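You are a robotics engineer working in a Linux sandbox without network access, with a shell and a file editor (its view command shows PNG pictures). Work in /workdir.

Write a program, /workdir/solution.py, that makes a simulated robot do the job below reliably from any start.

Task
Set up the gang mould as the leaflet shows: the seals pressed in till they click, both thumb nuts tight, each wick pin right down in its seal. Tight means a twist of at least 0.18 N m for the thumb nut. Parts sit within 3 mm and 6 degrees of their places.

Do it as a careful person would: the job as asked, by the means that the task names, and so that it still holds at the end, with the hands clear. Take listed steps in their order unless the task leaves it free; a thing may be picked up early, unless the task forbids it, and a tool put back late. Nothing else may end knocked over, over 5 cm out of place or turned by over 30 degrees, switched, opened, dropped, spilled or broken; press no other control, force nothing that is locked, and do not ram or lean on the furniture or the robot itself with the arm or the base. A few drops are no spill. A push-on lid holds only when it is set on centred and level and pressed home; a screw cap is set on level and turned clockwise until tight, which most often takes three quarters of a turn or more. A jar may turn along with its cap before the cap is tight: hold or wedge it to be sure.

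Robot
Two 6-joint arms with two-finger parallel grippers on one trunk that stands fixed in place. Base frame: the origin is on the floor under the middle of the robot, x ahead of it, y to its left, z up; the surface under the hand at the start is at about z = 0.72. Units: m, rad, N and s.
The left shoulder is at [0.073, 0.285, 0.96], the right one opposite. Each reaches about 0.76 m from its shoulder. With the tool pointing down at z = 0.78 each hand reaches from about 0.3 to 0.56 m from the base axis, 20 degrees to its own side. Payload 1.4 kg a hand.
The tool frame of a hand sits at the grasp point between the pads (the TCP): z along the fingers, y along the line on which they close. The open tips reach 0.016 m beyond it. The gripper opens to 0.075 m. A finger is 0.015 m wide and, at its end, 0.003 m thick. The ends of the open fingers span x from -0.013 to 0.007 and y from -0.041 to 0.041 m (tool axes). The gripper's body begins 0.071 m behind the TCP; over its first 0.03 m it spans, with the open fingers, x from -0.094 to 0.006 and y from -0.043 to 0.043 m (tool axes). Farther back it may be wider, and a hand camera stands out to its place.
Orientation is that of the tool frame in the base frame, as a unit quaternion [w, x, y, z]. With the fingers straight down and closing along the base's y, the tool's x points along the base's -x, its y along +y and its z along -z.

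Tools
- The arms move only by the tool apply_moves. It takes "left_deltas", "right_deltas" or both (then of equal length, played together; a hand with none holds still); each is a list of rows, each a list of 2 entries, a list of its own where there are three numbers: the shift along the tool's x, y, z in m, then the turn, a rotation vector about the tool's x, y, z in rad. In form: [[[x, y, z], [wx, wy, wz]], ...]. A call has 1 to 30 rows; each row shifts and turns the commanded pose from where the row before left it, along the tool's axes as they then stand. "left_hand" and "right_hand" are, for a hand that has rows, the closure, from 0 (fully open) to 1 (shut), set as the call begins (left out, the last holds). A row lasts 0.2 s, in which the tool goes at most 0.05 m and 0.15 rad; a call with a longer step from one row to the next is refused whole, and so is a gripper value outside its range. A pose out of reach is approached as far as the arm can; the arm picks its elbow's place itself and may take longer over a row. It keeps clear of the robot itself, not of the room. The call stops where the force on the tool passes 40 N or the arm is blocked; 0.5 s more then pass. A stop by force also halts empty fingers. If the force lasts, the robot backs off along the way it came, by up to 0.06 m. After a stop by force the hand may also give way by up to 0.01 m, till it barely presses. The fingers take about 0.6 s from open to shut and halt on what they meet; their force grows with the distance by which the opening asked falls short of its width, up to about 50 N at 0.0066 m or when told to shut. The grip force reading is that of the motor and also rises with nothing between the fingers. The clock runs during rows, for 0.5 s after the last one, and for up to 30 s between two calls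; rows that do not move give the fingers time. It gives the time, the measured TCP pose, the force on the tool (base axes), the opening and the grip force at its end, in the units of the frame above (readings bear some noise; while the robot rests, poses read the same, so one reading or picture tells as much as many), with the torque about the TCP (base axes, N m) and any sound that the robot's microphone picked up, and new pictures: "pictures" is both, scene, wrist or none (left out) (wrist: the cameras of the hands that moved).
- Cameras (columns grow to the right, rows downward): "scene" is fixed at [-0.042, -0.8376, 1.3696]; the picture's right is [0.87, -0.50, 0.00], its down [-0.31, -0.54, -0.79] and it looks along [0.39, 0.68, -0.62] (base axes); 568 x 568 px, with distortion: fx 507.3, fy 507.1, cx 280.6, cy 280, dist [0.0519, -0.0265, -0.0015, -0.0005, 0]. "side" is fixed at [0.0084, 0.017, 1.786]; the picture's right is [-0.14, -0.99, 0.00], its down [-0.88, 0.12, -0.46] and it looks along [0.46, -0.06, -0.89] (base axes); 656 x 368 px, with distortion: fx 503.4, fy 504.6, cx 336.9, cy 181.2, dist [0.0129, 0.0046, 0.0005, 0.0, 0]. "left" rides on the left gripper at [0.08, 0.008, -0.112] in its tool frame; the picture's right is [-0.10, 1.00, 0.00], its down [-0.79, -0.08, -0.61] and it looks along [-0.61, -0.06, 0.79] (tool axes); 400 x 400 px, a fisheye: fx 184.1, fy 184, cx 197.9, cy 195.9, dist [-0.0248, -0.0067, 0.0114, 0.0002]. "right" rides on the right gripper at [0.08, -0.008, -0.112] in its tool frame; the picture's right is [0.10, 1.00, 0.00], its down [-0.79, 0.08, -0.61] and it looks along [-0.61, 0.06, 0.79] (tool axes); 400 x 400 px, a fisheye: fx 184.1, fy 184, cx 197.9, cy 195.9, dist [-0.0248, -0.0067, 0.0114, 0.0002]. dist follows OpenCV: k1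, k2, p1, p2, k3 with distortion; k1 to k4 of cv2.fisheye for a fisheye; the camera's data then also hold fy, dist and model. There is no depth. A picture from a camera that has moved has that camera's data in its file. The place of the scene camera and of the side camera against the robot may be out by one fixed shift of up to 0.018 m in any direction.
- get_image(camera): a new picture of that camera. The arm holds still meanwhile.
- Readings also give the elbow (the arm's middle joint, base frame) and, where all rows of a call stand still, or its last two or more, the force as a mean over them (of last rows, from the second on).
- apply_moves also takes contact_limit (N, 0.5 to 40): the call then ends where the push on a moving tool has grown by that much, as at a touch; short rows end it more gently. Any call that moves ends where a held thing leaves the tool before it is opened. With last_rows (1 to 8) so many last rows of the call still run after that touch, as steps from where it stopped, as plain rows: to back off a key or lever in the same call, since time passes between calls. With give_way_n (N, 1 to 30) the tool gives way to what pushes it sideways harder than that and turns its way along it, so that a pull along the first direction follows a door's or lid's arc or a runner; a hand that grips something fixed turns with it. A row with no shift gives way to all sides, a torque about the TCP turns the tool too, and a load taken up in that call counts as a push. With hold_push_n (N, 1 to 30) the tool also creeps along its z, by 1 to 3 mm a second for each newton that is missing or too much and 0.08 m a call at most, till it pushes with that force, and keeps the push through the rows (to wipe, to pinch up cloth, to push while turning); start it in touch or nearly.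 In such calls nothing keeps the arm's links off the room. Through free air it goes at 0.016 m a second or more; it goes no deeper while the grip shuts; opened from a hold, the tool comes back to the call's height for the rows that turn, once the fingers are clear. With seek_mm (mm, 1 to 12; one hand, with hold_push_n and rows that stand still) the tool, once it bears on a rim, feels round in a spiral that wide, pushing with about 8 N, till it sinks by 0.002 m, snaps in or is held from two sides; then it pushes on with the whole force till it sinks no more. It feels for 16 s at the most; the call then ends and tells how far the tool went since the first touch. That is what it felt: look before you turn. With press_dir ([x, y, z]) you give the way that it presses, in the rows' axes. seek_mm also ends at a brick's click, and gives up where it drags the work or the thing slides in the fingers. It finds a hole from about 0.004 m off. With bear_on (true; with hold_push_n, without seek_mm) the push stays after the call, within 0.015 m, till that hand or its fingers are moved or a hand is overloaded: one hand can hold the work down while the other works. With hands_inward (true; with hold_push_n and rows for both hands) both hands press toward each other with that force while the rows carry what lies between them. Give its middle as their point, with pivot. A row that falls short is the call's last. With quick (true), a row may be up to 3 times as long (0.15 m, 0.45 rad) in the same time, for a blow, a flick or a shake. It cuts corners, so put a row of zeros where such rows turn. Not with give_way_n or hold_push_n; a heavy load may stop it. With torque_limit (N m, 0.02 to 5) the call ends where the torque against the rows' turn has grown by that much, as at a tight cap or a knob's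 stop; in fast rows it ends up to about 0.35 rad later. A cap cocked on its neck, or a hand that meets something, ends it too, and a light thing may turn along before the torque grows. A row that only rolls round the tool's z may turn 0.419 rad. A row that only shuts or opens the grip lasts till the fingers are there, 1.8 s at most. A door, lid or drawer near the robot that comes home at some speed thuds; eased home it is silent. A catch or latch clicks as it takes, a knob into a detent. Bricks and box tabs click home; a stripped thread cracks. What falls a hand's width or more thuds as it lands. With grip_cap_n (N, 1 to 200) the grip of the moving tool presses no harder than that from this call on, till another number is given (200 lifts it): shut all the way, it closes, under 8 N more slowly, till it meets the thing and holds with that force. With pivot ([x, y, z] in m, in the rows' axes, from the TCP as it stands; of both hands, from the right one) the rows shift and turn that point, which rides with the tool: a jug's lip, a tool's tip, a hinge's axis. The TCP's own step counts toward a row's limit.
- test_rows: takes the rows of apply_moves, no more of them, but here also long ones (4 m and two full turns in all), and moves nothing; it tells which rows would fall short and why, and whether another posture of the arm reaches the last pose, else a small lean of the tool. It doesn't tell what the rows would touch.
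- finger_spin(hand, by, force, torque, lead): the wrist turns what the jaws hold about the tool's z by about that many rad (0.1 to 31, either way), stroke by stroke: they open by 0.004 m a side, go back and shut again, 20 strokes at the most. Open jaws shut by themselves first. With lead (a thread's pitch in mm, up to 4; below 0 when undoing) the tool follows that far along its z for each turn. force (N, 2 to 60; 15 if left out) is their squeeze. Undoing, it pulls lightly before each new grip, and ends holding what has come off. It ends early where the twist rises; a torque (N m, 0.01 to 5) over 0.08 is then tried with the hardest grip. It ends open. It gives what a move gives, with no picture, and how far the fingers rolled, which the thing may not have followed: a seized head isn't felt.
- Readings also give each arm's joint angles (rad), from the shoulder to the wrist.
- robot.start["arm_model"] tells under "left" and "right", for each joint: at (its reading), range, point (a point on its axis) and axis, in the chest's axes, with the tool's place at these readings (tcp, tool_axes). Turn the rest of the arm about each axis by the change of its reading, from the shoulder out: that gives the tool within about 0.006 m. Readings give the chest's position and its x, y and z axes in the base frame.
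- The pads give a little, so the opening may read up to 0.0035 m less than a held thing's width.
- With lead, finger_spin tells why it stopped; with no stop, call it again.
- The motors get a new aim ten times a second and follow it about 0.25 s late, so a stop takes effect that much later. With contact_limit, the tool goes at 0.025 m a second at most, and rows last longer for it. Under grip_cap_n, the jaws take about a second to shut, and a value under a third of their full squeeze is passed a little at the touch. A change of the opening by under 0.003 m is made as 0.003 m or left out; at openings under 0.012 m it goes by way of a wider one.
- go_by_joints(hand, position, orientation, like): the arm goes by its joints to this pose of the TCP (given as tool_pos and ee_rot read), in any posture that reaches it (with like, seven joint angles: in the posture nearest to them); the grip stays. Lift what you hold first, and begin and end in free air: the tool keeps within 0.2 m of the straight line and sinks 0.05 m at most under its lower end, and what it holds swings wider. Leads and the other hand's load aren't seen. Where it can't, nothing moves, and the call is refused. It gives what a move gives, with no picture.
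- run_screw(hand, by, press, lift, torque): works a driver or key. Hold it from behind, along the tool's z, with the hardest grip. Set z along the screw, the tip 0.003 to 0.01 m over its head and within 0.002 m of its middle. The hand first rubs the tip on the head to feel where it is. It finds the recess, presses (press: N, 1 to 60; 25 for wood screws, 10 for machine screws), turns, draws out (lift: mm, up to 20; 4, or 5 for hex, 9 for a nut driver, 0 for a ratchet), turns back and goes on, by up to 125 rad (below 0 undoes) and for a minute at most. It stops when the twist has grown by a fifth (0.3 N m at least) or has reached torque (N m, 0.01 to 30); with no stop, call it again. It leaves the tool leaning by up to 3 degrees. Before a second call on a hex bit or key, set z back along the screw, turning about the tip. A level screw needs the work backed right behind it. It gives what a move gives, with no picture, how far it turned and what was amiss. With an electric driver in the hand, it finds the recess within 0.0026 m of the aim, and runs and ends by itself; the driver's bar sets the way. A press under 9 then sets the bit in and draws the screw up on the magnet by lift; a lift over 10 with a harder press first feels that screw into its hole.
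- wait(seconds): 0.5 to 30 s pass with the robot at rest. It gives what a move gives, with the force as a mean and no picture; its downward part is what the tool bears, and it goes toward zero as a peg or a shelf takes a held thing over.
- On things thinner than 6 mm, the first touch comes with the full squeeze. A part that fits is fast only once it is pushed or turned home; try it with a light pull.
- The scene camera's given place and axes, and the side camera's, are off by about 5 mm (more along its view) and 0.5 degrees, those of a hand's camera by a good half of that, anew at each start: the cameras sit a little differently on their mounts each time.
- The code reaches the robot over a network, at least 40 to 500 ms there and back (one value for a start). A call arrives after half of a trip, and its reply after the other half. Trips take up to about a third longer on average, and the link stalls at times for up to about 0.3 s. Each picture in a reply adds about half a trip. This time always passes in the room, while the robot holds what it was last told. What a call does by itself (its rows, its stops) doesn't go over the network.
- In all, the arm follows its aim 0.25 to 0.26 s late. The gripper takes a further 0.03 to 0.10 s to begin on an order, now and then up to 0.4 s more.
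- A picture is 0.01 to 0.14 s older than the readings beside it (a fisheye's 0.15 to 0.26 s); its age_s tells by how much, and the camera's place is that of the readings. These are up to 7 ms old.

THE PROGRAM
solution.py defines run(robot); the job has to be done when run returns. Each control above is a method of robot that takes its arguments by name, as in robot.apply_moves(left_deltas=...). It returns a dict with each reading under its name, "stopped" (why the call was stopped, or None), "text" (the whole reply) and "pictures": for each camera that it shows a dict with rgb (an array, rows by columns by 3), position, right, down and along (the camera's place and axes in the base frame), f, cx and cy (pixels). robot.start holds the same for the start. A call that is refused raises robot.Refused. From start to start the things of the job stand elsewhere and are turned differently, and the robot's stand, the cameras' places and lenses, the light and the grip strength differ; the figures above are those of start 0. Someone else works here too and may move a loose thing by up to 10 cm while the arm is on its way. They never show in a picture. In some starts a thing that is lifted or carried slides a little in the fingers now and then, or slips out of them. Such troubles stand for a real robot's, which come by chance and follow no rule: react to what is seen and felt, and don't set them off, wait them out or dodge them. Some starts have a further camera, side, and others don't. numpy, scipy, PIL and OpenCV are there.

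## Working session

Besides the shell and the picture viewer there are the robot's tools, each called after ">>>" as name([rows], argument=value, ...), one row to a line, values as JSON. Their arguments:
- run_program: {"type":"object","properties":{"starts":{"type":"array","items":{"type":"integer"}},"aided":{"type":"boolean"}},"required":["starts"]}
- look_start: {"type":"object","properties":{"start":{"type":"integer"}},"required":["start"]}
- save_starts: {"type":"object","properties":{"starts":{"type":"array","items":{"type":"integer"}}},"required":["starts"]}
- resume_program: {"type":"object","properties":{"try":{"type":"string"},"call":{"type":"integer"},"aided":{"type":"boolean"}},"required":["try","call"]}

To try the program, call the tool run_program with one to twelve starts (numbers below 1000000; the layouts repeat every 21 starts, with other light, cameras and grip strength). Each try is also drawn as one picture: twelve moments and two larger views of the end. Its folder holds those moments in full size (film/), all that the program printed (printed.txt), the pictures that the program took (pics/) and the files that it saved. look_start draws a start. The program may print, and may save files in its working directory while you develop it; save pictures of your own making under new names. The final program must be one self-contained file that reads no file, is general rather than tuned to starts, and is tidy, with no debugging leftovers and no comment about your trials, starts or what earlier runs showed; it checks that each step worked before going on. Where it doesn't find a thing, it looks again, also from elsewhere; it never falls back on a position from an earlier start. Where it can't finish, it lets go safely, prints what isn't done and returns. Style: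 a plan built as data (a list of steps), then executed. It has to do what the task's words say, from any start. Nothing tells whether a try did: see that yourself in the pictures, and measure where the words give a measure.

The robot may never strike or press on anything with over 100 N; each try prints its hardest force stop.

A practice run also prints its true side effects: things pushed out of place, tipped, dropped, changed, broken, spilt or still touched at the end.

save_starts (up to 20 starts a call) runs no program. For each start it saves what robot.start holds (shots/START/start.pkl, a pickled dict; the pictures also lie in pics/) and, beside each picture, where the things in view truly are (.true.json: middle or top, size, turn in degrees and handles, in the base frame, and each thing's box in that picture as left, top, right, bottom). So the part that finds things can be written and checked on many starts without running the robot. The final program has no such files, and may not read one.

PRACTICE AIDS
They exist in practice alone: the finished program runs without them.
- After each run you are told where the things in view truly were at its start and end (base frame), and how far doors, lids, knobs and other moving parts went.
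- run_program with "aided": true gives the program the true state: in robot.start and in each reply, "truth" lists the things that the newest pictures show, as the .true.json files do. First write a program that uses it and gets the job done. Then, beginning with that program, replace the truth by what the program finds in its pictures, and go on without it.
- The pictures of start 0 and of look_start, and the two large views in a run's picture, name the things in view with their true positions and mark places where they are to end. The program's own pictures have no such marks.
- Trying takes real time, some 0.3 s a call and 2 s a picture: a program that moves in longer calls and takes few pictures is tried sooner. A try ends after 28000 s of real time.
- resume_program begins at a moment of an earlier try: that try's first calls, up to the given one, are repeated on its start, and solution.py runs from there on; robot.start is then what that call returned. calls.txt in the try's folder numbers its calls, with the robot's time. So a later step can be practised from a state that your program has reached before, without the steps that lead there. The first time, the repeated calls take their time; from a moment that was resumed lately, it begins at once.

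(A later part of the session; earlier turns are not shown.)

View /workdir/tmp/s0.png

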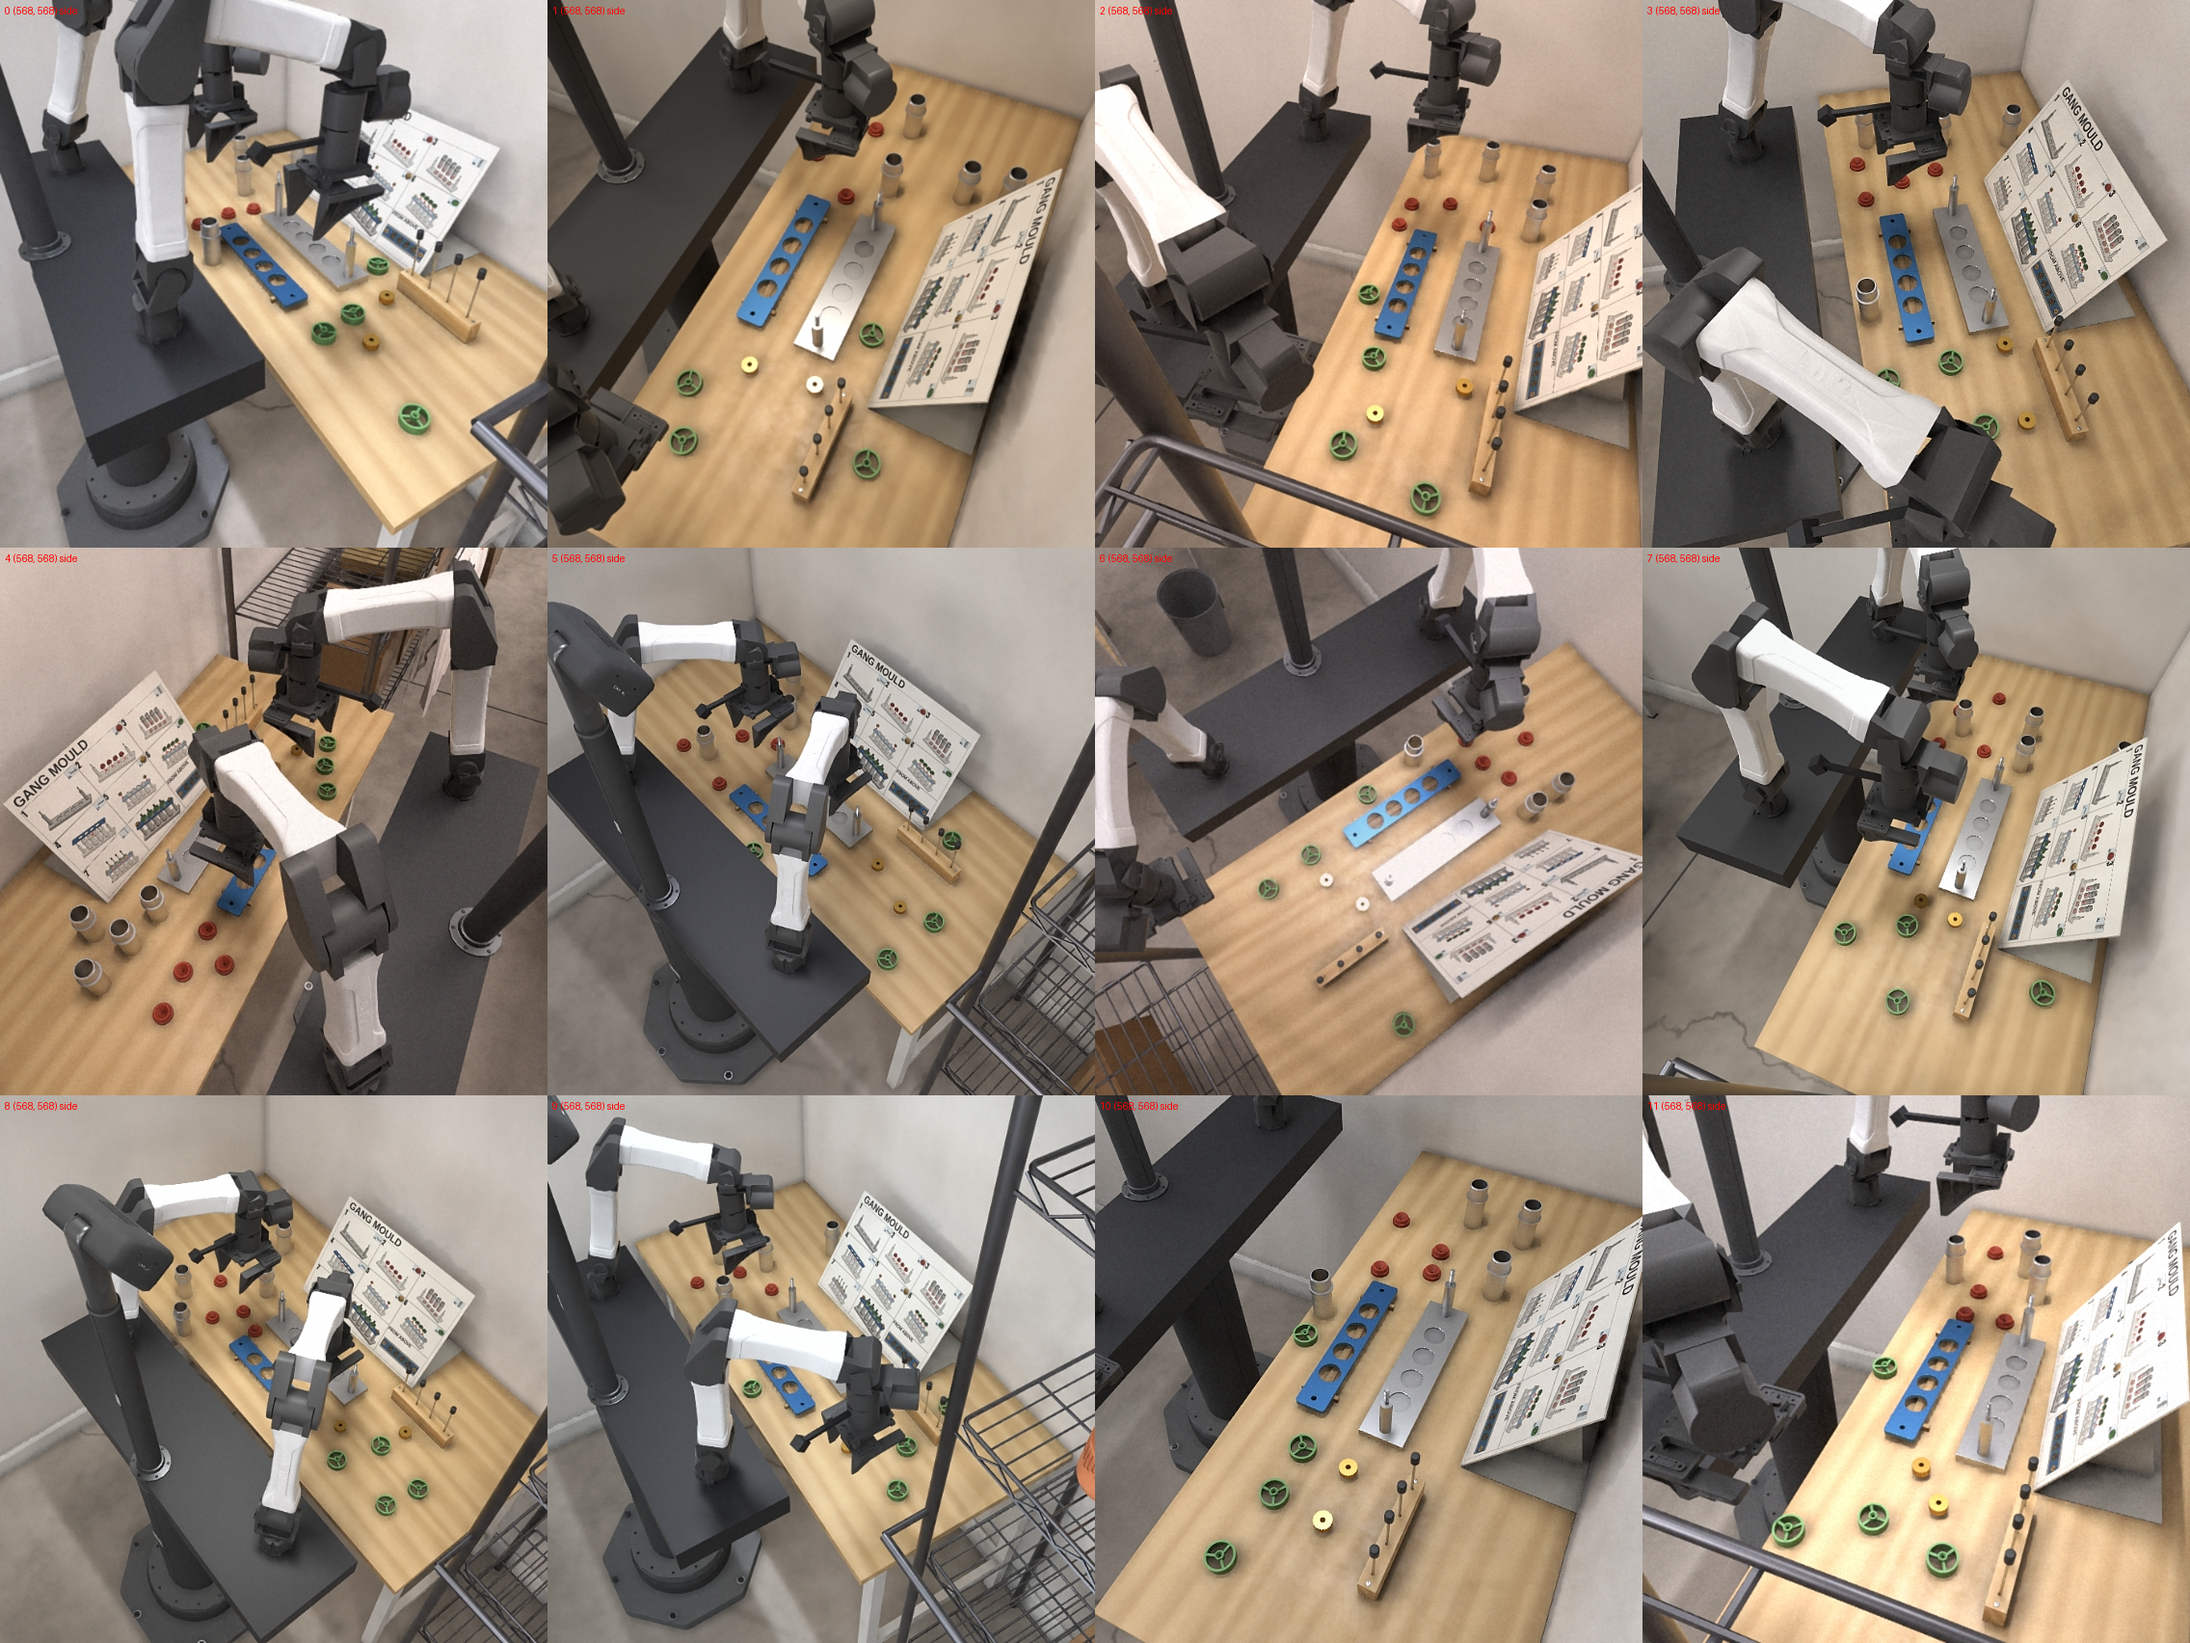

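View /workdir/tmp/s1.png

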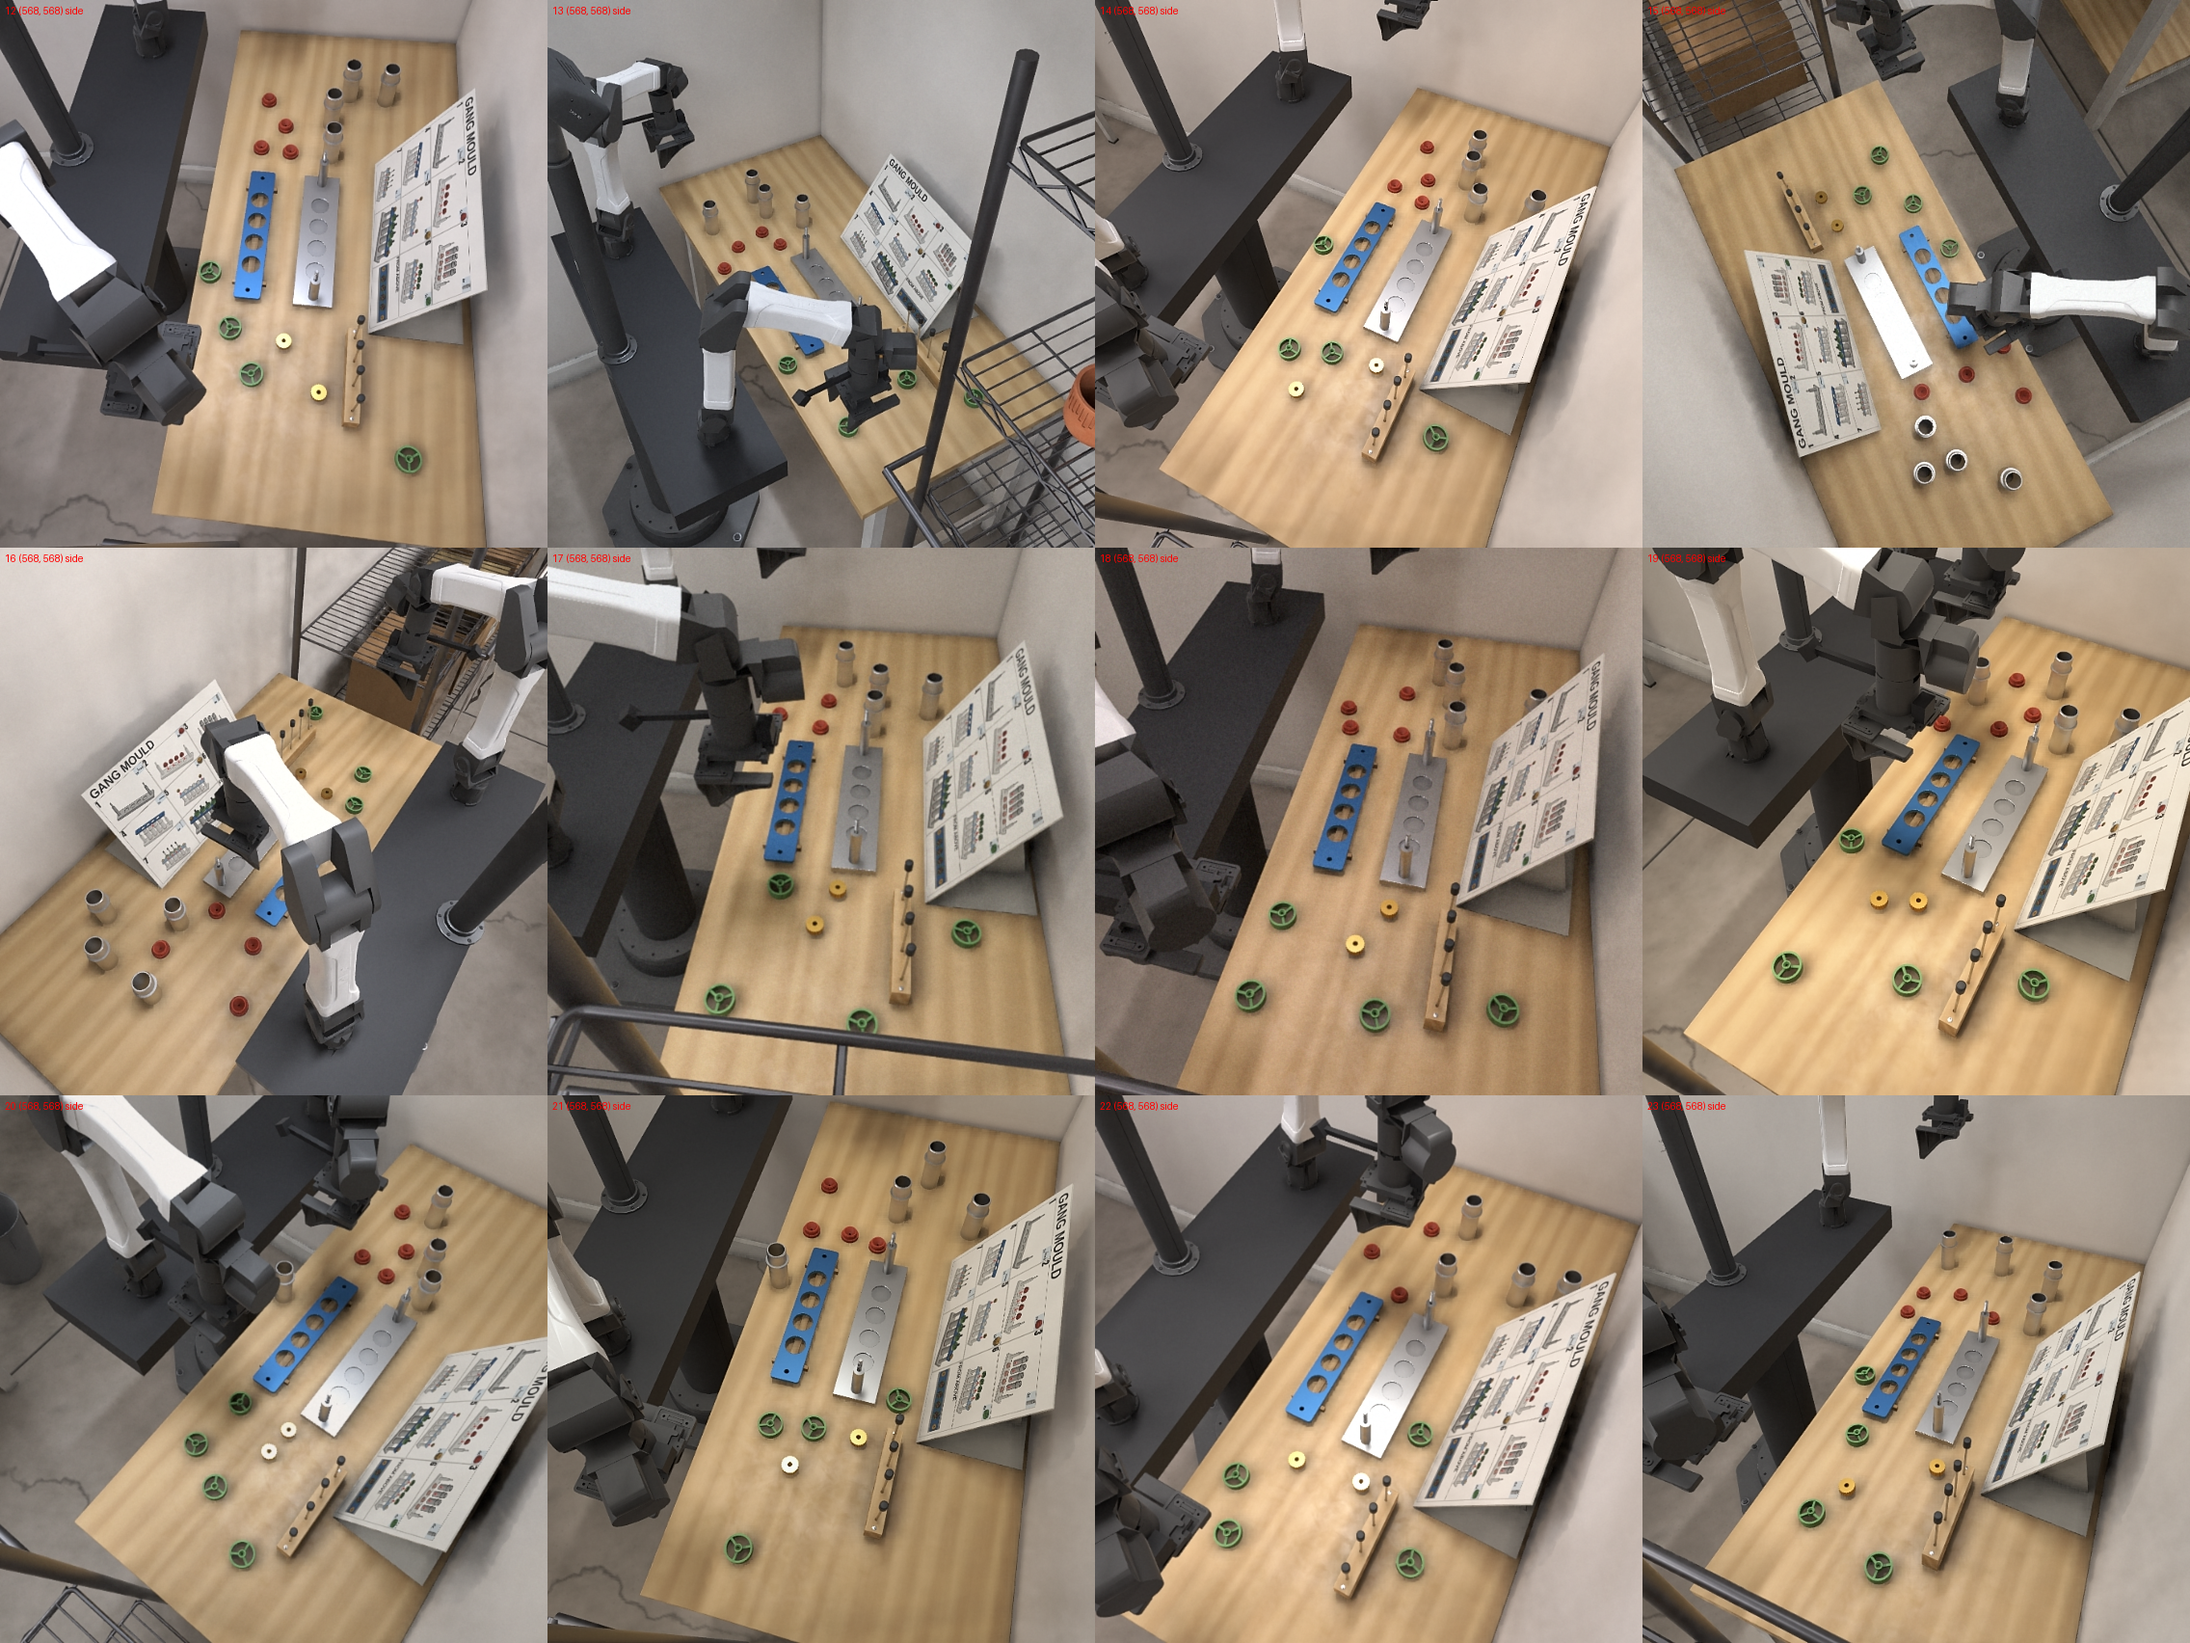

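```bash
cd /workdir; cat > tmp/truth.py <<'E'
import json,glob
import numpy as np
def truth(i):
    T={}
    for f in glob.glob(f'shots/{i}/pics/*.true.json'):
        for t in json.load(open(f))['things']:
            T[(t['name'],tuple(t['centre']))]=t
    return list(T.values())
if __name__=='__main__':
    names={}
    for i in range(40):
        for t in truth(i): names.setdefault(t['name'],[]).append((i,t))
    for n,L in names.items():
        C=np.array([t['centre'] for i,t in L]); 
        print(n,len(L),C.min(0),C.max(0),set(tuple(t['size']) for i,t in L),set(tuple(t['foot_top_z']) for i,t in L), set(k for i,t in L for k in t))
    for i in range(24):
        s=''
        for n in ['clamp plate','wick pin','tip seal','mould tube','centring cap']:
            L=sorted([t for t in truth(i) if t['name']==n],key=lambda t:t['centre'][1])
            if n=='wick pin': L=[L[0],L[-1]]
            s+=' | '+n[:5]+' '+' '.join('%d,%d'%(t['centre'][0]*1000,t['centre'][1]*1000)+(' y%d'%t['yaw'] if n=='clamp plate' else '') for t in L)
        print(i,s)
E
python3 tmp/truth.py
```

```text
mould tube 160 [ 0.24  -0.085  0.772] [0.734 0.456 0.772] {(0.046, 0.046, 0.104)} {(0.72, 0.824)} {'yaw', 'box', 'tilt', 'foot_top_z', 'centre', 'size', 'name'}
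centring cap 160 [ 0.209 -0.568  0.729] [0.734 0.007 0.729] {(0.046, 0.046, 0.019)} {(0.72, 0.739)} {'yaw', 'box', 'tilt', 'foot_top_z', 'centre', 'size', 'name'}
wick pin 160 [ 0.509 -0.504  0.797] [ 0.661 -0.166  0.797] {(0.013, 0.013, 0.146)} {(0.724, 0.87)} {'yaw', 'box', 'tilt', 'foot_top_z', 'centre', 'size', 'name'}
clamp plate 40 [ 0.29  -0.135  0.736] [0.44  0.065 0.736] {(0.316, 0.056, 0.008)} {(0.732, 0.74)} {'yaw', 'box', 'tilt', 'foot_top_z', 'centre', 'size', 'name'}
tip seal 120 [0.228 0.045 0.729] [0.537 0.425 0.729] {(0.038, 0.038, 0.018)} {(0.72, 0.738)} {'yaw', 'box', 'tilt', 'foot_top_z', 'centre', 'size', 'name'}
0  | clamp 340,-85 y-90 | wick  561,-454 559,-316 | tip s 292,127 376,136 298,261 | mould 263,-19 627,210 464,217 516,334 | centr 355,-550 341,-332 418,-318 556,-224
1  | clamp 290,15 y-90 | wick  511,-354 509,-216 | tip s 337,209 228,292 241,425 | mould 413,264 562,310 649,331 399,441 | centr 294,-377 250,-288 586,-282 509,-67
2  | clamp 390,15 y-90 | wick  611,-354 609,-216 | tip s 320,188 524,249 328,274 | mould 622,249 630,389 340,420 487,451 | centr 536,-410 387,-374 382,-197 321,-49
3  | clamp 340,15 y-90 | wick  561,-354 559,-216 | tip s 293,241 471,303 290,357 | mould 255,-58 671,365 503,385 323,431 | centr 341,-368 415,-327 264,-210 386,-196
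4  | clamp 390,-35 y-90 | wick  611,-404 609,-266 | tip s 407,174 341,218 397,346 | mould 516,188 524,269 607,281 532,356 | centr 394,-408 369,-335 708,-300 332,-263
5  | clamp 290,15 y-90 | wick  511,-354 509,-216 | tip s 470,222 274,225 282,388 | mould 541,254 313,320 620,327 490,366 | centr 392,-415 251,-407 586,-296 209,7
6  | clamp 340,15 y-90 | wick  561,-354 559,-216 | tip s 369,241 295,245 380,368 | mould 259,102 525,241 524,321 298,386 | centr 329,-359 734,-274 318,-236 272,-42
7  | clamp 340,-135 y-90 | wick  561,-504 559,-366 | tip s 295,98 416,116 399,318 | mould 515,102 338,165 734,166 512,204 | centr 441,-541 290,-460 693,-425 403,-399
8  | clamp 340,65 y-90 | wick  561,-304 559,-166 | tip s 401,224 415,295 337,328 | mould 505,311 254,340 640,406 327,443 | centr 424,-365 339,-350 433,-232 324,-197
9  | clamp 340,-35 y-90 | wick  561,-404 559,-266 | tip s 266,90 468,211 306,341 | mould 335,217 689,257 500,300 404,394 | centr 402,-477 486,-396 636,-354 263,-65
10  | clamp 440,-85 y-90 | wick  661,-454 659,-316 | tip s 406,118 507,154 386,276 | mould 354,-32 637,155 647,321 529,338 | centr 446,-518 465,-401 466,-313 354,-102
11  | clamp 340,-37 y-92 | wick  561,-404 559,-266 | tip s 341,159 423,166 339,401 | mould 463,265 278,276 643,311 424,353 | centr 251,-406 472,-369 357,-345 249,-47
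12  | clamp 340,-85 y-90 | wick  561,-454 559,-316 | tip s 396,145 326,151 329,299 | mould 490,143 485,241 615,328 526,333 | centr 666,-521 368,-397 314,-308 255,-188
13  | clamp 390,15 y-90 | wick  611,-354 609,-216 | tip s 310,231 488,241 379,289 | mould 586,289 511,379 344,390 508,456 | centr 656,-439 354,-362 546,-319 312,-142
14  | clamp 390,15 y-90 | wick  611,-354 609,-216 | tip s 464,231 380,250 401,416 | mould 590,248 715,287 541,341 531,415 | centr 706,-286 369,-256 453,-224 305,5
15  | clamp 390,-35 y-90 | wick  611,-404 609,-266 | tip s 317,161 537,170 330,283 | mould 565,242 610,326 537,335 450,420 | centr 366,-406 452,-328 348,-251 319,-107
16  | clamp 290,15 y-90 | wick  511,-354 509,-216 | tip s 394,213 279,231 231,345 | mould 443,281 586,359 388,427 511,430 | centr 546,-454 313,-326 687,-262 281,-221
17  | clamp 390,-35 y-90 | wick  611,-404 609,-266 | tip s 425,184 327,217 337,322 | mould 538,187 663,260 546,281 464,360 | centr 557,-465 342,-451 718,-297 401,-240
18  | clamp 340,-85 y-90 | wick  561,-454 559,-316 | tip s 295,133 410,135 399,275 | mould 518,136 676,211 502,264 467,346 | centr 284,-485 473,-474 658,-426 290,-345
19  | clamp 340,-135 y-90 | wick  561,-504 559,-366 | tip s 267,45 381,90 354,259 | mould 509,103 617,150 297,158 444,260 | centr 301,-557 474,-487 646,-400 260,-309
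20  | clamp 340,-135 y-90 | wick  561,-504 559,-366 | tip s 397,94 325,107 330,277 | mould 240,-85 494,79 463,156 402,295 | centr 504,-568 391,-507 310,-465 325,-347
21  | clamp 340,-85 y-90 | wick  561,-454 559,-316 | tip s 292,127 376,136 298,261 | mould 263,-19 627,210 464,217 516,334 | centr 355,-550 341,-332 418,-318 556,-224
22  | clamp 290,15 y-90 | wick  511,-354 509,-216 | tip s 337,209 228,292 241,425 | mould 413,264 562,310 649,331 399,441 | centr 294,-377 250,-288 587,-282 509,-67
23  | clamp 390,15 y-90 | wick  611,-354 609,-216 | tip s 320,188 524,249 328,274 | mould 622,249 629,390 340,420 487,451 | centr 536,-410 387,-374 382,-197 321,-48
```

```bash
cd /workdir; cat > tmp/kin0.py <<'E'
import pickle, numpy as np
from scipy.spatial.transform import Rotation as Rot
np.set_printoptions(precision=4,suppress=True,linewidth=200)
def fk(m,q):
    R=np.eye(3); p=np.zeros(3); P=[];A=[]
    for j in range(7):
        a=np.array(m['axis'][j]); c=np.array(m['point'][j])
        P.append(R@c+p);A.append(R@a)
        if np.linalg.norm(a)<.5: continue
        Rj=Rot.from_rotvec(a/np.linalg.norm(a)*(q[j]-m['at'][j])).as_matrix()
        p=p+R@(c-Rj@c); R=R@Rj
    return R@np.array(m['tcp'])+p, R@np.array(m['tool_axes']).T, np.array(P),np.array(A)
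for s in [0,1,5,10,13]:
    d=pickle.load(open(f'shots/{s}/start.pkl','rb'))
    for h in ['left','right']:
        m=d['arm_model'][h]
        p,R,P,A=fk(m,[0,0,0,np.pi/2,np.pi/2,np.pi/2,0])
        print(s,h,p,R.round(3).tolist())
        if s<2: print(np.c_[P,A])
        print(' read',d[h+'_tool_pos'],np.array(m['tcp'])+d['chest position'],d[h+'_joint angles'],m['at'])
E
python3 tmp/kin0.py
```

```text
0 left [0.281  0.3    0.0837] [[-1.0, -0.0, -0.0], [-0.0, 1.0, -0.0], [0.0, 0.0, -1.0]]
[[ 0.06    0.3    -0.0409  0.      0.     -1.    ]
 [ 0.08    0.3    -0.     -0.0001  1.      0.    ]
 [ 0.08    0.3    -0.      0.      0.      0.    ]
 [ 0.08    0.3     0.2641 -0.0001  1.      0.    ]
 [ 0.325   0.3     0.3239 -0.0001  1.      0.    ]
 [ 0.3645  0.3     0.2499  1.      0.0001 -0.0002]
 [ 0.325   0.3     0.2146  0.0001  0.0001  1.    ]]
 read [0.2735, 0.0124, 0.9718] [0.2735 0.0123 0.9721] [0.843, 0.443, 0.0, 1.312, 1.381, 1.573, 0.838] [0.8423, 0.44244, 0.0, 1.31301, 1.38108, 1.57341, 0.83846]
0 right [ 0.2811 -0.2999  0.0838] [[-1.0, -0.0, 0.0], [0.0, 1.0, -0.0], [-0.0, -0.0, -1.0]]
[[ 0.06   -0.3    -0.0409  0.      0.      1.    ]
 [ 0.08   -0.3     0.     -0.      1.0001  0.    ]
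 [ 0.08   -0.3     0.      0.      0.      0.    ]
 [ 0.08   -0.2999  0.264  -0.      1.0001  0.    ]
 [ 0.325  -0.2999  0.324  -0.      1.0001  0.    ]
 [ 0.3645 -0.3     0.2501 -1.     -0.     -0.0002]
 [ 0.325  -0.3     0.2147  0.0001 -0.     -1.    ]]
 read [0.3045, -0.3072, 0.9714] [ 0.3047 -0.3071  0.9714] [-0.026, 0.049, 0.0, 1.808, 1.269, 1.566, -0.033] [-0.02653, 0.04887, 0.0, 1.80764, 1.26955, 1.56556, -0.03264]
1 left [0.281  0.3    0.0837] [[-1.0, 0.0, -0.0], [0.0, 1.0, 0.0], [0.0, 0.0, -1.0]]
[[ 0.06    0.3    -0.0409  0.      0.     -1.    ]
 [ 0.08    0.3     0.      0.      1.      0.    ]
 [ 0.08    0.3     0.      0.      0.      0.    ]
 [ 0.08    0.3     0.264   0.      1.     -0.    ]
 [ 0.325   0.3     0.324   0.      1.      0.    ]
 [ 0.3645  0.3     0.25    1.     -0.      0.    ]
 [ 0.325   0.3     0.2147  0.     -0.      1.    ]]
 read [0.3065, 0.1302, 0.971] [0.3067 0.1303 0.9708] [0.529, 0.248, 0.0, 1.581, 1.314, 1.571, 0.524] [0.52866, 0.24836, 0.0, 1.58127, 1.31388, 1.5701, 0.52412]
1 right [ 0.281  -0.3     0.0837] [[-1.0, -0.0, 0.0], [0.0, 1.0, -0.0], [0.0, -0.0, -1.0]]
[[ 0.06   -0.3    -0.0409  0.      0.      1.    ]
 [ 0.08   -0.2999  0.     -0.      1.      0.    ]
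 [ 0.08   -0.2999  0.      0.      0.      0.    ]
 [ 0.08   -0.2999  0.264  -0.      1.     -0.    ]
 [ 0.325  -0.2999  0.324  -0.      1.     -0.    ]
 [ 0.3645 -0.3     0.2499 -1.     -0.      0.    ]
 [ 0.325  -0.3     0.2147  0.     -0.     -1.    ]]
 read [0.2714, -0.4548, 0.969] [ 0.2717 -0.4545  0.9686] [-0.538, 0.094, 0.0, 1.772, 1.267, 1.581, -0.534] [-0.53791, 0.0939, 0.0, 1.77116, 1.26763, 1.58197, -0.53425]
5 left [0.281  0.3    0.0837] [[-1.0, -0.0, 0.0], [-0.0, 1.0, 0.0], [-0.0, 0.0, -1.0]]
 read [0.3095, 0.1239, 0.9954] [0.3096 0.1239 0.9954] [0.538, 0.272, 0.0, 1.454, 1.415, 1.566, 0.536] [0.53774, 0.27227, 0.0, 1.45421, 1.41581, 1.56521, 0.53599]
5 right [ 0.281  -0.3001  0.0837] [[-1.0, 0.0, -0.0], [-0.0, 1.0, 0.0], [0.0, 0.0, -1.0]]
 read [0.3084, -0.1246, 0.9925] [ 0.3088 -0.1248  0.9924] [0.538, 0.272, 0.0, 1.468, 1.408, 1.566, 0.536] [0.53809, 0.27157, 0.0, 1.46765, 1.40761, 1.56626, 0.53512]
10 left [0.281  0.3    0.0837] [[-1.0, -0.0, -0.0], [-0.0, 1.0, 0.0], [0.0, 0.0, -1.0]]
 read [0.2866, 0.4272, 1.0027] [0.2866 0.4274 1.0028] [-0.433, 0.098, 0.0, 1.632, 1.403, 1.585, -0.431] [-0.43232, 0.09791, 0.0, 1.63206, 1.40359, 1.58476, -0.4311]
10 right [ 0.281  -0.3     0.0837] [[-1.0, -0.0, 0.0], [-0.0, 1.0, 0.0], [0.0, 0.0, -1.0]]
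 read [0.2337, -0.4997, 0.9703] [ 0.2337 -0.4996  0.9705] [-0.735, 0.079, 0.0, 1.782, 1.271, 1.583, -0.735] [-0.73548, 0.07889, 0.0, 1.78128, 1.27025, 1.58249, -0.73478]
13 left [0.281  0.3    0.0837] [[-1.0, 0.0, 0.0], [0.0, 1.0, 0.0], [-0.0, 0.0, -1.0]]
 read [0.2464, 0.4818, 0.97] [0.2461 0.4818 0.9702] [-0.663, 0.072, 0.0, 1.791, 1.269, 1.581, -0.661] [-0.6634, 0.07138, 0.0, 1.79018, 1.26903, 1.58162, -0.66131]
13 right [ 0.281  -0.3001  0.0837] [[-1.0, 0.0, 0.0], [0.0, 1.0, 0.0], [-0.0, -0.0, -1.0]]
 read [0.2771, -0.4447, 0.9691] [ 0.277  -0.4448  0.9691] [-0.497, 0.098, 0.0, 1.768, 1.274, 1.585, -0.496] [-0.49812, 0.09704, 0.0, 1.76749, 1.27322, 1.58511, -0.49585]
```

```bash
mkdir -p /workdir/src; cd /workdir; cat > src/kin.py <<'E'
import numpy as np
from scipy.spatial.transform import Rotation as Rot
SH={'left':np.array([0.06,0.3,0.96]),'right':np.array([0.06,-0.3,0.96])}
L1=0.264; L2=np.hypot(0.245,0.06); B2=np.arctan2(0.06,0.245)
LIM=np.array([[-2.58,3.02],[-1.536,2.059],[0.035,3.054],[-1.536,1.536],[0.035,3.107],[-2.059,2.059]])
def Rz(a): c,s=np.cos(a),np.sin(a); return np.array([[c,-s,0],[s,c,0],[0,0,1]])
def Ry(a): c,s=np.cos(a),np.sin(a); return np.array([[c,0,s],[0,1,0],[-s,0,c]])
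def Rx(a): c,s=np.cos(a),np.sin(a); return np.array([[1,0,0],[0,c,-s],[0,s,c]])
DOWN=np.diag([-1.,1,-1])
def ori(yaw,pitch=0,roll=0):
    return Rz(yaw)@Ry(-pitch)@Rx(roll)@DOWN
def ik(h,p,R):
    W=p-0.044*R[:,0]-0.1663*R[:,2]-SH[h]
    az=np.arctan2(W[1],W[0]); Q=Rz(-az)@R; z=Q[:,2]
    ph=np.arctan2(z[0],-z[2]); side=np.arcsin(np.clip(z[1],-1,1))
    r=np.hypot(W[0],W[1])-0.074*np.sin(ph)-0.02; zz=W[2]+0.074*np.cos(ph)
    D=np.hypot(r,zz)
    c=(D*D-L1*L1-L2*L2)/(2*L1*L2)
    if abs(c)>1: return None,D
    e=np.arccos(c)
    q2=np.arctan2(r,zz)-np.arctan2(L2*np.sin(e),L1+L2*np.cos(e))
    q4=e+B2
    q5=np.pi-q2-q4-ph
    M=(Ry(-ph)@Rx(side)@DOWN).T@Q
    q7=np.arctan2(M[1,0],M[0,0])
    s=-1 if h=='left' else 1
    return np.array([s*az,q2,q4,q5,np.pi/2-s*side,s*q7]),D
def ok(h,p,R,m=0.05,Dmax=0.505):
    q,D=ik(h,p,R)
    return q is not None and D<Dmax and np.all(q>LIM[:,0]+m) and np.all(q<LIM[:,1]-m)
E
cat > tmp/k1.py <<'E'
import sys; sys.path[:0]=['src']
from kin import *
import pickle
np.set_printoptions(precision=3,suppress=True,linewidth=200)
exec(open('tmp/kin0.py').read().split('for s in')[0])
d=pickle.load(open('shots/0/start.pkl','rb'))
for h in ['left','right']:
    q=[.3,.6,0,1.2,.7,1.2,.9]
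    p,R,_,_=fk(d['arm_model'][h],q); print(ik(h,p+[0,0,.96],R))
# min pitch needed vs distance and relative yaw
for z in [0.735,0.80,0.87,0.95]:
  print('z',z)
  for r in [.2,.25,.3,.4,.45,.48,.5,.52,.54,.56,.58,.6,.62,.65,.68,.70]:
    s=''
    for yaw in range(0,181,15):
        best=None
        for pit in sorted(range(-50,61),key=abs):
            if ok('right',np.array([.06+r,-.3,z]),ori(np.radians(yaw),np.radians(pit))): best=pit;break
        s+='%5s'%('.' if best is None else best)
    print('%.2f'%r,s)
E
python3 tmp/k1.py
```

```text
(array([0.2998, 0.6   , 1.2002, 0.6999, 1.1999, 0.8999]), np.float64(0.45792833117926607))
(array([0.3001, 0.6001, 1.1996, 0.7002, 1.2   , 0.9001]), np.float64(0.4580013849126126))
z 0.735
0.20     0    0    0    0    0    0    0    0    0  -12  -48    .    .
0.25     0    0    0    0    0    0    0    0    0  -21    .    .    .
0.30     0    0    0    0    0    0    0    0    0  -35    .    .    .
0.40     0    0    0    0    0    0    0    0    0    .    .    .    .
0.45     0    0    0    0    0    0    0    0    0    .    .    .    .
0.48     0    0    0    0    0    0    0    0   -1    .    .    .    .
0.50     5    5    4    3    0    0    0    0   -2    .    .    .    .
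0.52    10   10   10    9    9    7    0    0   -2    .    .    .    .
0.54    14   15   15   16   18   27    .   -9   -3    .    .    .    .
0.56    19   19   20   23   28    .    .    .   -9    .    .    .    .
0.58    24   24   26   30   40    .    .    .  -23    .    .    .    .
0.60    29   29   32   37   53    .    .    .  -47    .    .    .    .
0.62    34   35   38   45    .    .    .    .    .    .    .    .    .
0.65    42   43   47   58    .    .    .    .    .    .    .    .    .
0.68    51   52   59    .    .    .    .    .    .    .    .    .    .
0.70    58   60    .    .    .    .    .    .    .    .    .    .    .
z 0.8
0.20     0    0    0    0    0    0    0    0    0  -12    .    .    .
0.25     0    0    0    0    0    0    0    0    0  -21    .    .    .
0.30     0    0    0    0    0    0    0    0    0  -35    .    .    .
0.40     0    0    0    0    0    0    0    0    0    .    .    .    .
0.45     0    0    0    0    0    0    0    0    0    .    .    .    .
0.48     2    2    0    0    0    0    0    0   -1    .    .    .    .
0.50     7    6    6    5    3    0    0    0   -2    .    .    .    .
0.52    11   11   11   12   12   13    .    0   -2    .    .    .    .
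0.54    16   16   17   18   21   36    .  -18   -3    .    .    .    .
0.56    21   21   22   25   31    .    .    .  -12    .    .    .    .
0.58    25   26   28   32   42    .    .    .  -25    .    .    .    .
0.60    30   31   33   39   54    .    .    .  -41    .    .    .    .
0.62    35   36   39   46    .    .    .    .    .    .    .    .    .
0.65    42   43   48   57    .    .    .    .    .    .    .    .    .
0.68    50   52   58    .    .    .    .    .    .    .    .    .    .
0.70    57   59    .    .    .    .    .    .    .    .    .    .    .
z 0.87
0.20     0    0    0    0    0    0    0    0    0  -12  -38    .    .
0.25     0    0    0    0    0    0    0    0    0  -21    .    .    .
0.30     0    0    0    0    0    0    0    0    0  -35    .    .    .
0.40     0    0    0    0    0    0    0    0    0    .    .    .    .
0.45     0    0    0    0    0    0    0    0    0    .    .    .    .
0.48     6    6    5    4    1    0    0    0   -1    .    .    .    .
0.50    11   11   11   11   11   10    0    0   -2    .    .    .    .
0.52    15   15   16   17   20   31    .  -10   -2    .    .    .    .
0.54    20   20   21   24   30    .    .    .   -9    .    .    .    .
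0.56    24   25   26   30   39    .    .    .  -20    .    .    .    .
0.58    29   30   32   37   49    .    .    .  -32    .    .    .    .
0.60    33   34   37   43   59    .    .    .  -46    .    .    .    .
0.62    38   39   42   50    .    .    .    .    .    .    .    .    .
0.65    45   46   51   60    .    .    .    .    .    .    .    .    .
0.68    53   54   60    .    .    .    .    .    .    .    .    .    .
0.70    59   60    .    .    .    .    .    .    .    .    .    .    .
z 0.95
0.20     0    0    0    0    0    0    0    0    0  -12  -38    .    .
0.25     0    0    0    0    0    0    0    0    0  -21    .    .    .
0.30     0    0    0    0    0    0    0    0    0  -35    .    .    .
0.40     0    0    0    0    0    0    0    0    0    .    .    .    .
0.45     7    7    7    7    7    7    .    0    0    .    .    .    .
0.48    14   14   14   15   17   26    .  -11   -3    .    .    .    .
0.50    18   19   19   21   26   46    .  -24   -8    .    .    .    .
0.52    23   23   25   28   35    .    .    .  -14    .    .    .    .
0.54    27   28   29   34   44    .    .    .  -24    .    .    .    .
0.56    31   32   34   40   53    .    .    .  -34    .    .    .    .
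0.58    35   36   39   46    .    .    .    .  -45    .    .    .    .
0.60    40   41   44   52    .    .    .    .    .    .    .    .    .
0.62    44   45   49   57    .    .    .    .    .    .    .    .    .
0.65    51   52   57    .    .    .    .    .    .    .    .    .    .
0.68    58   60    .    .    .    .    .    .    .    .    .    .    .
0.70     .    .    .    .    .    .    .    .    .    .    .    .    .
```

```bash
cd /workdir; cat > src/exp_common.py <<'E'
import pickle, time, os
LOG=[]
class Rec:
    def __init__(s,robot):
        s.r=robot; s.last=robot.start; s.cmd={}
        for h in ('left','right'): s.cmd[h]=s.pose(h)
        s.log('start',{},robot.start)
    def log(s,name,kw,r):
        LOG.append((name,kw,{k:v for k,v in r.items()},{h:(s.cmd[h][0].copy(),s.cmd[h][1].copy()) for h in s.cmd}))
    def pose(s,h):
        q=s.last[h+'_ee_rot']
        return np.array(s.last[h+'_tool_pos']),Rot.from_quat([q[1],q[2],q[3],q[0]]).as_matrix()
    def call(s,name,**kw):
        r=getattr(s.r,name)(**kw)
        if 'left_tool_pos' in r or 'right_tool_pos' in r: s.last={**s.last,**r}
        s.log(name,kw,r); return r
    def go(s,h,p,R,step=0.03,rstep=0.12,rest=2,grip=None,verbose=True,**kw):
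        p=np.array(p,float); p0,R0=s.cmd[h]
        w=Rot.from_matrix(R0.T@R).as_rotvec()
        n=max(1,int(np.ceil(max(np.linalg.norm(p-p0)/step,np.linalg.norm(w)/rstep))))
        rows=[]
        for i in range(n):
            Ri=R0@Rot.from_rotvec(w*i/n).as_matrix()
            rows.append([(Ri.T@(p-p0)/n).tolist(),(w/n).tolist()])
        rows+=[[[0,0,0],[0,0,0]]]*rest
        s.cmd[h]=(p,R)
        if grip is not None: kw[h+'_hand']=grip
        while rows:
            k=dict(kw)
            if len(rows)>30: k.pop('pictures',None)
            r=s.call('apply_moves',**{h+'_deltas':rows[:30]},**k); rows=rows[30:]
        pm,Rm=s.pose(h)
        if verbose: print(h,'cmd',p.round(4),'err',((pm-p)*1000).round(1),np.degrees(Rot.from_matrix(Rm@R.T).as_rotvec()).round(1),'F',r[h+'_wrist_force'],'w',r[h+'_gripper_width'],r['stopped'],'t',r['clock'],flush=True)
        return r
    def save(s):
        pickle.dump(LOG,open('log.pkl','wb'))
D=np.radians
E
cat > src/e1.py <<'E'
def run(robot):
    print(os.getcwd(),os.path.exists('/workdir/src'),os.cpu_count())
    t=time.time()
    b=Rec(robot)
    r=b.go('right',[0.33,-0.25,0.95],ori(D(20),D(20)),pictures='wrist')
    print(r['text']); print(r.keys())
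    b.go('left',[0.33,0.33,0.97],ori(0,0),pictures='wrist')
    b.go('right',[0.40,-0.10,0.95],ori(D(20),D(30)),pictures='wrist')
    b.go('right',[0.45,-0.05,0.93],ori(D(20),D(35)),pictures='wrist')
    b.go('right',[0.45,0.05,0.93],ori(D(30),D(35)),pictures='wrist')
    b.go('right',[0.50,0.0,0.90],ori(D(10),D(40)),pictures='wrist')
    b.go('right',[0.43,-0.01,0.86],ori(D(0),D(0)),pictures='wrist')
    b.go('right',[0.43,-0.01,0.80],ori(D(0),D(0)),pictures='wrist')
    b.go('right',[0.43,-0.01,0.77],ori(D(0),D(0)),pictures='wrist')
    b.go('right',[0.43,-0.01,0.77],ori(D(0),D(0)),grip=1,rest=5,pictures='wrist')
    b.go('right',[0.43,-0.01,0.88],ori(D(0),D(0)),grip=0,pictures='wrist')
    b.go('right',[0.43,-0.10,0.88],ori(D(0),D(0)),pictures='both')
    b.go('left',[0.33,0.27,0.88],ori(0,0),pictures='wrist')
    r=b.call('get_image',camera='left'); print(r['text'],r.keys())
    r=b.call('wait',seconds=1); print(r['text'],r.keys())
    b.save(); print(time.time()-t)
E
cat src/kin.py src/exp_common.py src/e1.py > solution.py
```

```text
(no output)
```

>>> run_program(starts=[1], aided=true)

```text
start 1: the program ran to its end; ended at 28 s after 15 calls; force stops 0; side effects: none; picture: runs/003_start1/film.png
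truly, at the start (base frame, m): mould tube middle [0.413, 0.264, 0.772], turned -55.0 degrees; centring cap middle [0.586, -0.282, 0.729], turned 101.0 degrees; wick pin middle [0.509, -0.216, 0.797], turned -90.0 degrees; mould tube middle [0.399, 0.441, 0.772], turned -148.0 degrees; centring cap middle [0.25, -0.288, 0.729], turned 110.0 degrees; wick pin middle [0.509, -0.262, 0.797], turned -90.0 degrees; mould tube middle [0.562, 0.31, 0.772], turned -7.0 degrees; centring cap middle [0.294, -0.377, 0.729], turned 172.0 degrees; wick pin middle [0.51, -0.307, 0.797], turned -90.0 degrees; mould tube middle [0.649, 0.331, 0.772], turned 164.0 degrees; centring cap middle [0.509, -0.067, 0.729], turned 101.0 degrees; wick pin middle [0.511, -0.354, 0.797], turned -90.0 degrees; clamp plate middle [0.29, 0.015, 0.736], turned -90.0 degrees; tip seal middle [0.228, 0.292, 0.729], turned -25.0 degrees; tip seal middle [0.241, 0.425, 0.729], turned 43.0 degrees; tip seal middle [0.337, 0.209, 0.729], turned -93.0 degrees
truly, at the end (base frame, m): mould tube middle [0.413, 0.264, 0.772], turned -55.0 degrees; centring cap middle [0.586, -0.282, 0.729], turned 101.0 degrees; wick pin middle [0.509, -0.216, 0.797], turned -90.0 degrees; mould tube middle [0.399, 0.441, 0.772], turned -148.0 degrees; centring cap middle [0.25, -0.288, 0.729], turned 110.0 degrees; wick pin middle [0.509, -0.262, 0.797], turned -90.0 degrees; mould tube middle [0.562, 0.31, 0.772], turned -7.0 degrees; centring cap middle [0.294, -0.377, 0.729], turned 172.0 degrees; wick pin middle [0.51, -0.307, 0.797], turned -90.0 degrees; mould tube middle [0.649, 0.331, 0.772], turned 164.0 degrees; centring cap middle [0.509, -0.067, 0.729], turned 101.0 degrees; wick pin middle [0.511, -0.354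, 0.797], turned -90.0 degrees; clamp plate middle [0.29, 0.015, 0.736], turned -90.0 degrees; tip seal middle [0.228, 0.292, 0.729], turned -25.0 degrees; tip seal middle [0.241, 0.425, 0.729], turned 43.0 degrees; tip seal middle [0.337, 0.209, 0.729], turned -93.0 degrees
, -0.5, -0.8] w 0.075 None t 5.1
right cmd [ 0.4  -0.1   0.95] err [-1.6 -0.7 -2.9] [-0.1  0.2  0.3] F [-1.8, -1.2, 0.0] w 0.075 None t 7.5
right cmd [ 0.45 -0.05  0.93] err [ 0.4 -0.7 -1.4] [0.  0.2 0.1] F [-1.1, -1.4, -0.3] w 0.075 None t 9.2
right cmd [0.45 0.05 0.93] err [-0.7 -1.5  0.8] [ 0.1 -0.1 -0.2] F [-1.9, -1.7, -1.9] w 0.075 None t 11.1
right cmd [0.5 0.  0.9] err [-0.9  1.2  4.7] [ 0.4 -0.3  0.5] F [-0.3, 0.5, 0.3] w 0.075 None t 12.9
right cmd [ 0.43 -0.01  0.86] err [-0.2  0.2  1.6] [ 0.1 -0.5  0.6] F [-1.7, -1.6, -0.4] w 0.075 None t 15.2
right cmd [ 0.43 -0.01  0.8 ] err [-0.8  1.9  2.3] [ 0.2 -0.6  0.5] F [0.3, 0.4, -0.3] w 0.075 None t 16.7
right cmd [ 0.43 -0.01  0.77] err [-0.8  2.   2.9] [ 0.2 -0.5  0.3] F [-0.7, -0.2, 1.0] w 0.075 None t 18.3
right cmd [ 0.43 -0.01  0.77] err [-2.   1.8  1.6] [ 0.  -0.3  0. ] F [-2.3, -1.7, 0.6] w 0.0 None t 20.6
right cmd [ 0.43 -0.01  0.88] err [1.3 2.1 0.2] [ 0.1 -0.2  0. ] F [-1.6, -1.6, 0.1] w 0.075 None t 22.5
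right cmd [ 0.43 -0.1   0.88] err [ 0.5  1.6 -4.5] [-0.3  0.2 -0.2] F [2.5, 1.5, -0.7] w 0.075 None t 24.5
left cmd [0.33 0.27 0.88] err [1.3 2.5 1.6] [ 0.  -0.3 -0.2] F [1.6, -0.1, 1.5] w 0.075 None t 26.5
taken dict_keys(['stopped', 'text', 'taken', 'truth', 'pictures'])
clock: 28.4
left_tool_pos: [0.3312, 0.2726, 0.8816]
left_ee_rot: [0.003, 0.002, 1.0, 0.0]
left_wrist_force: [0.1, 0.6, 0.5]
left_mean force: [0.42, 0.31, 0.62]
left_moment: [0.04, -0.01, 0.01]
left_gripper_width: 0.075
left_grasp_force: 0.0
left_joint angles: [0.087, 0.234, 0.0, 1.962, 0.941, 1.573, 0.084]
left_elbow: [0.1409, 0.2931, 1.217]
right_tool_pos: [0.4304, -0.0984, 0.8756]
right_ee_rot: [-0.002, 0.002, 1.0, -0.003]
right_wrist_force: [1.8, 0.5, 0.8]
right_mean force: [2.12, 1.29, 0.07]
right_moment: [-0.08, -0.01, 0.0]
right_gripper_width: 0.075
right_grasp_force: 0.1
right_joint angles: [0.454, 0.81, 0.0, 1.105, 1.232, 1.573, 0.456]
right_elbow: [0.2501, -0.2071, 1.142]
chest position: [0.0001, 0.0, 0.9598]
chest axes: [[1.0, 0.0, 0.0], [0.0, 1.0, 0.0], [0.0, 0.0, 1.0]] dict_keys(['stopped', 'text', 'clock', 'left_tool_pos', 'left_ee_rot', 'left_wrist_force', 'left_mean force', 'left_moment', 'left_gripper_width', 'left_grasp_force', 'left_joint angles', 'left_elbow', 'right_tool_pos', 'right_ee_rot', 'right_wrist_force', 'right_mean force', 'right_moment', 'right_gripper_width', 'right_grasp_force', 'right_joint angles', 'right_elbow', 'chest position', 'chest axes', 'truth', 'pictures'])
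25.155479669570923
```

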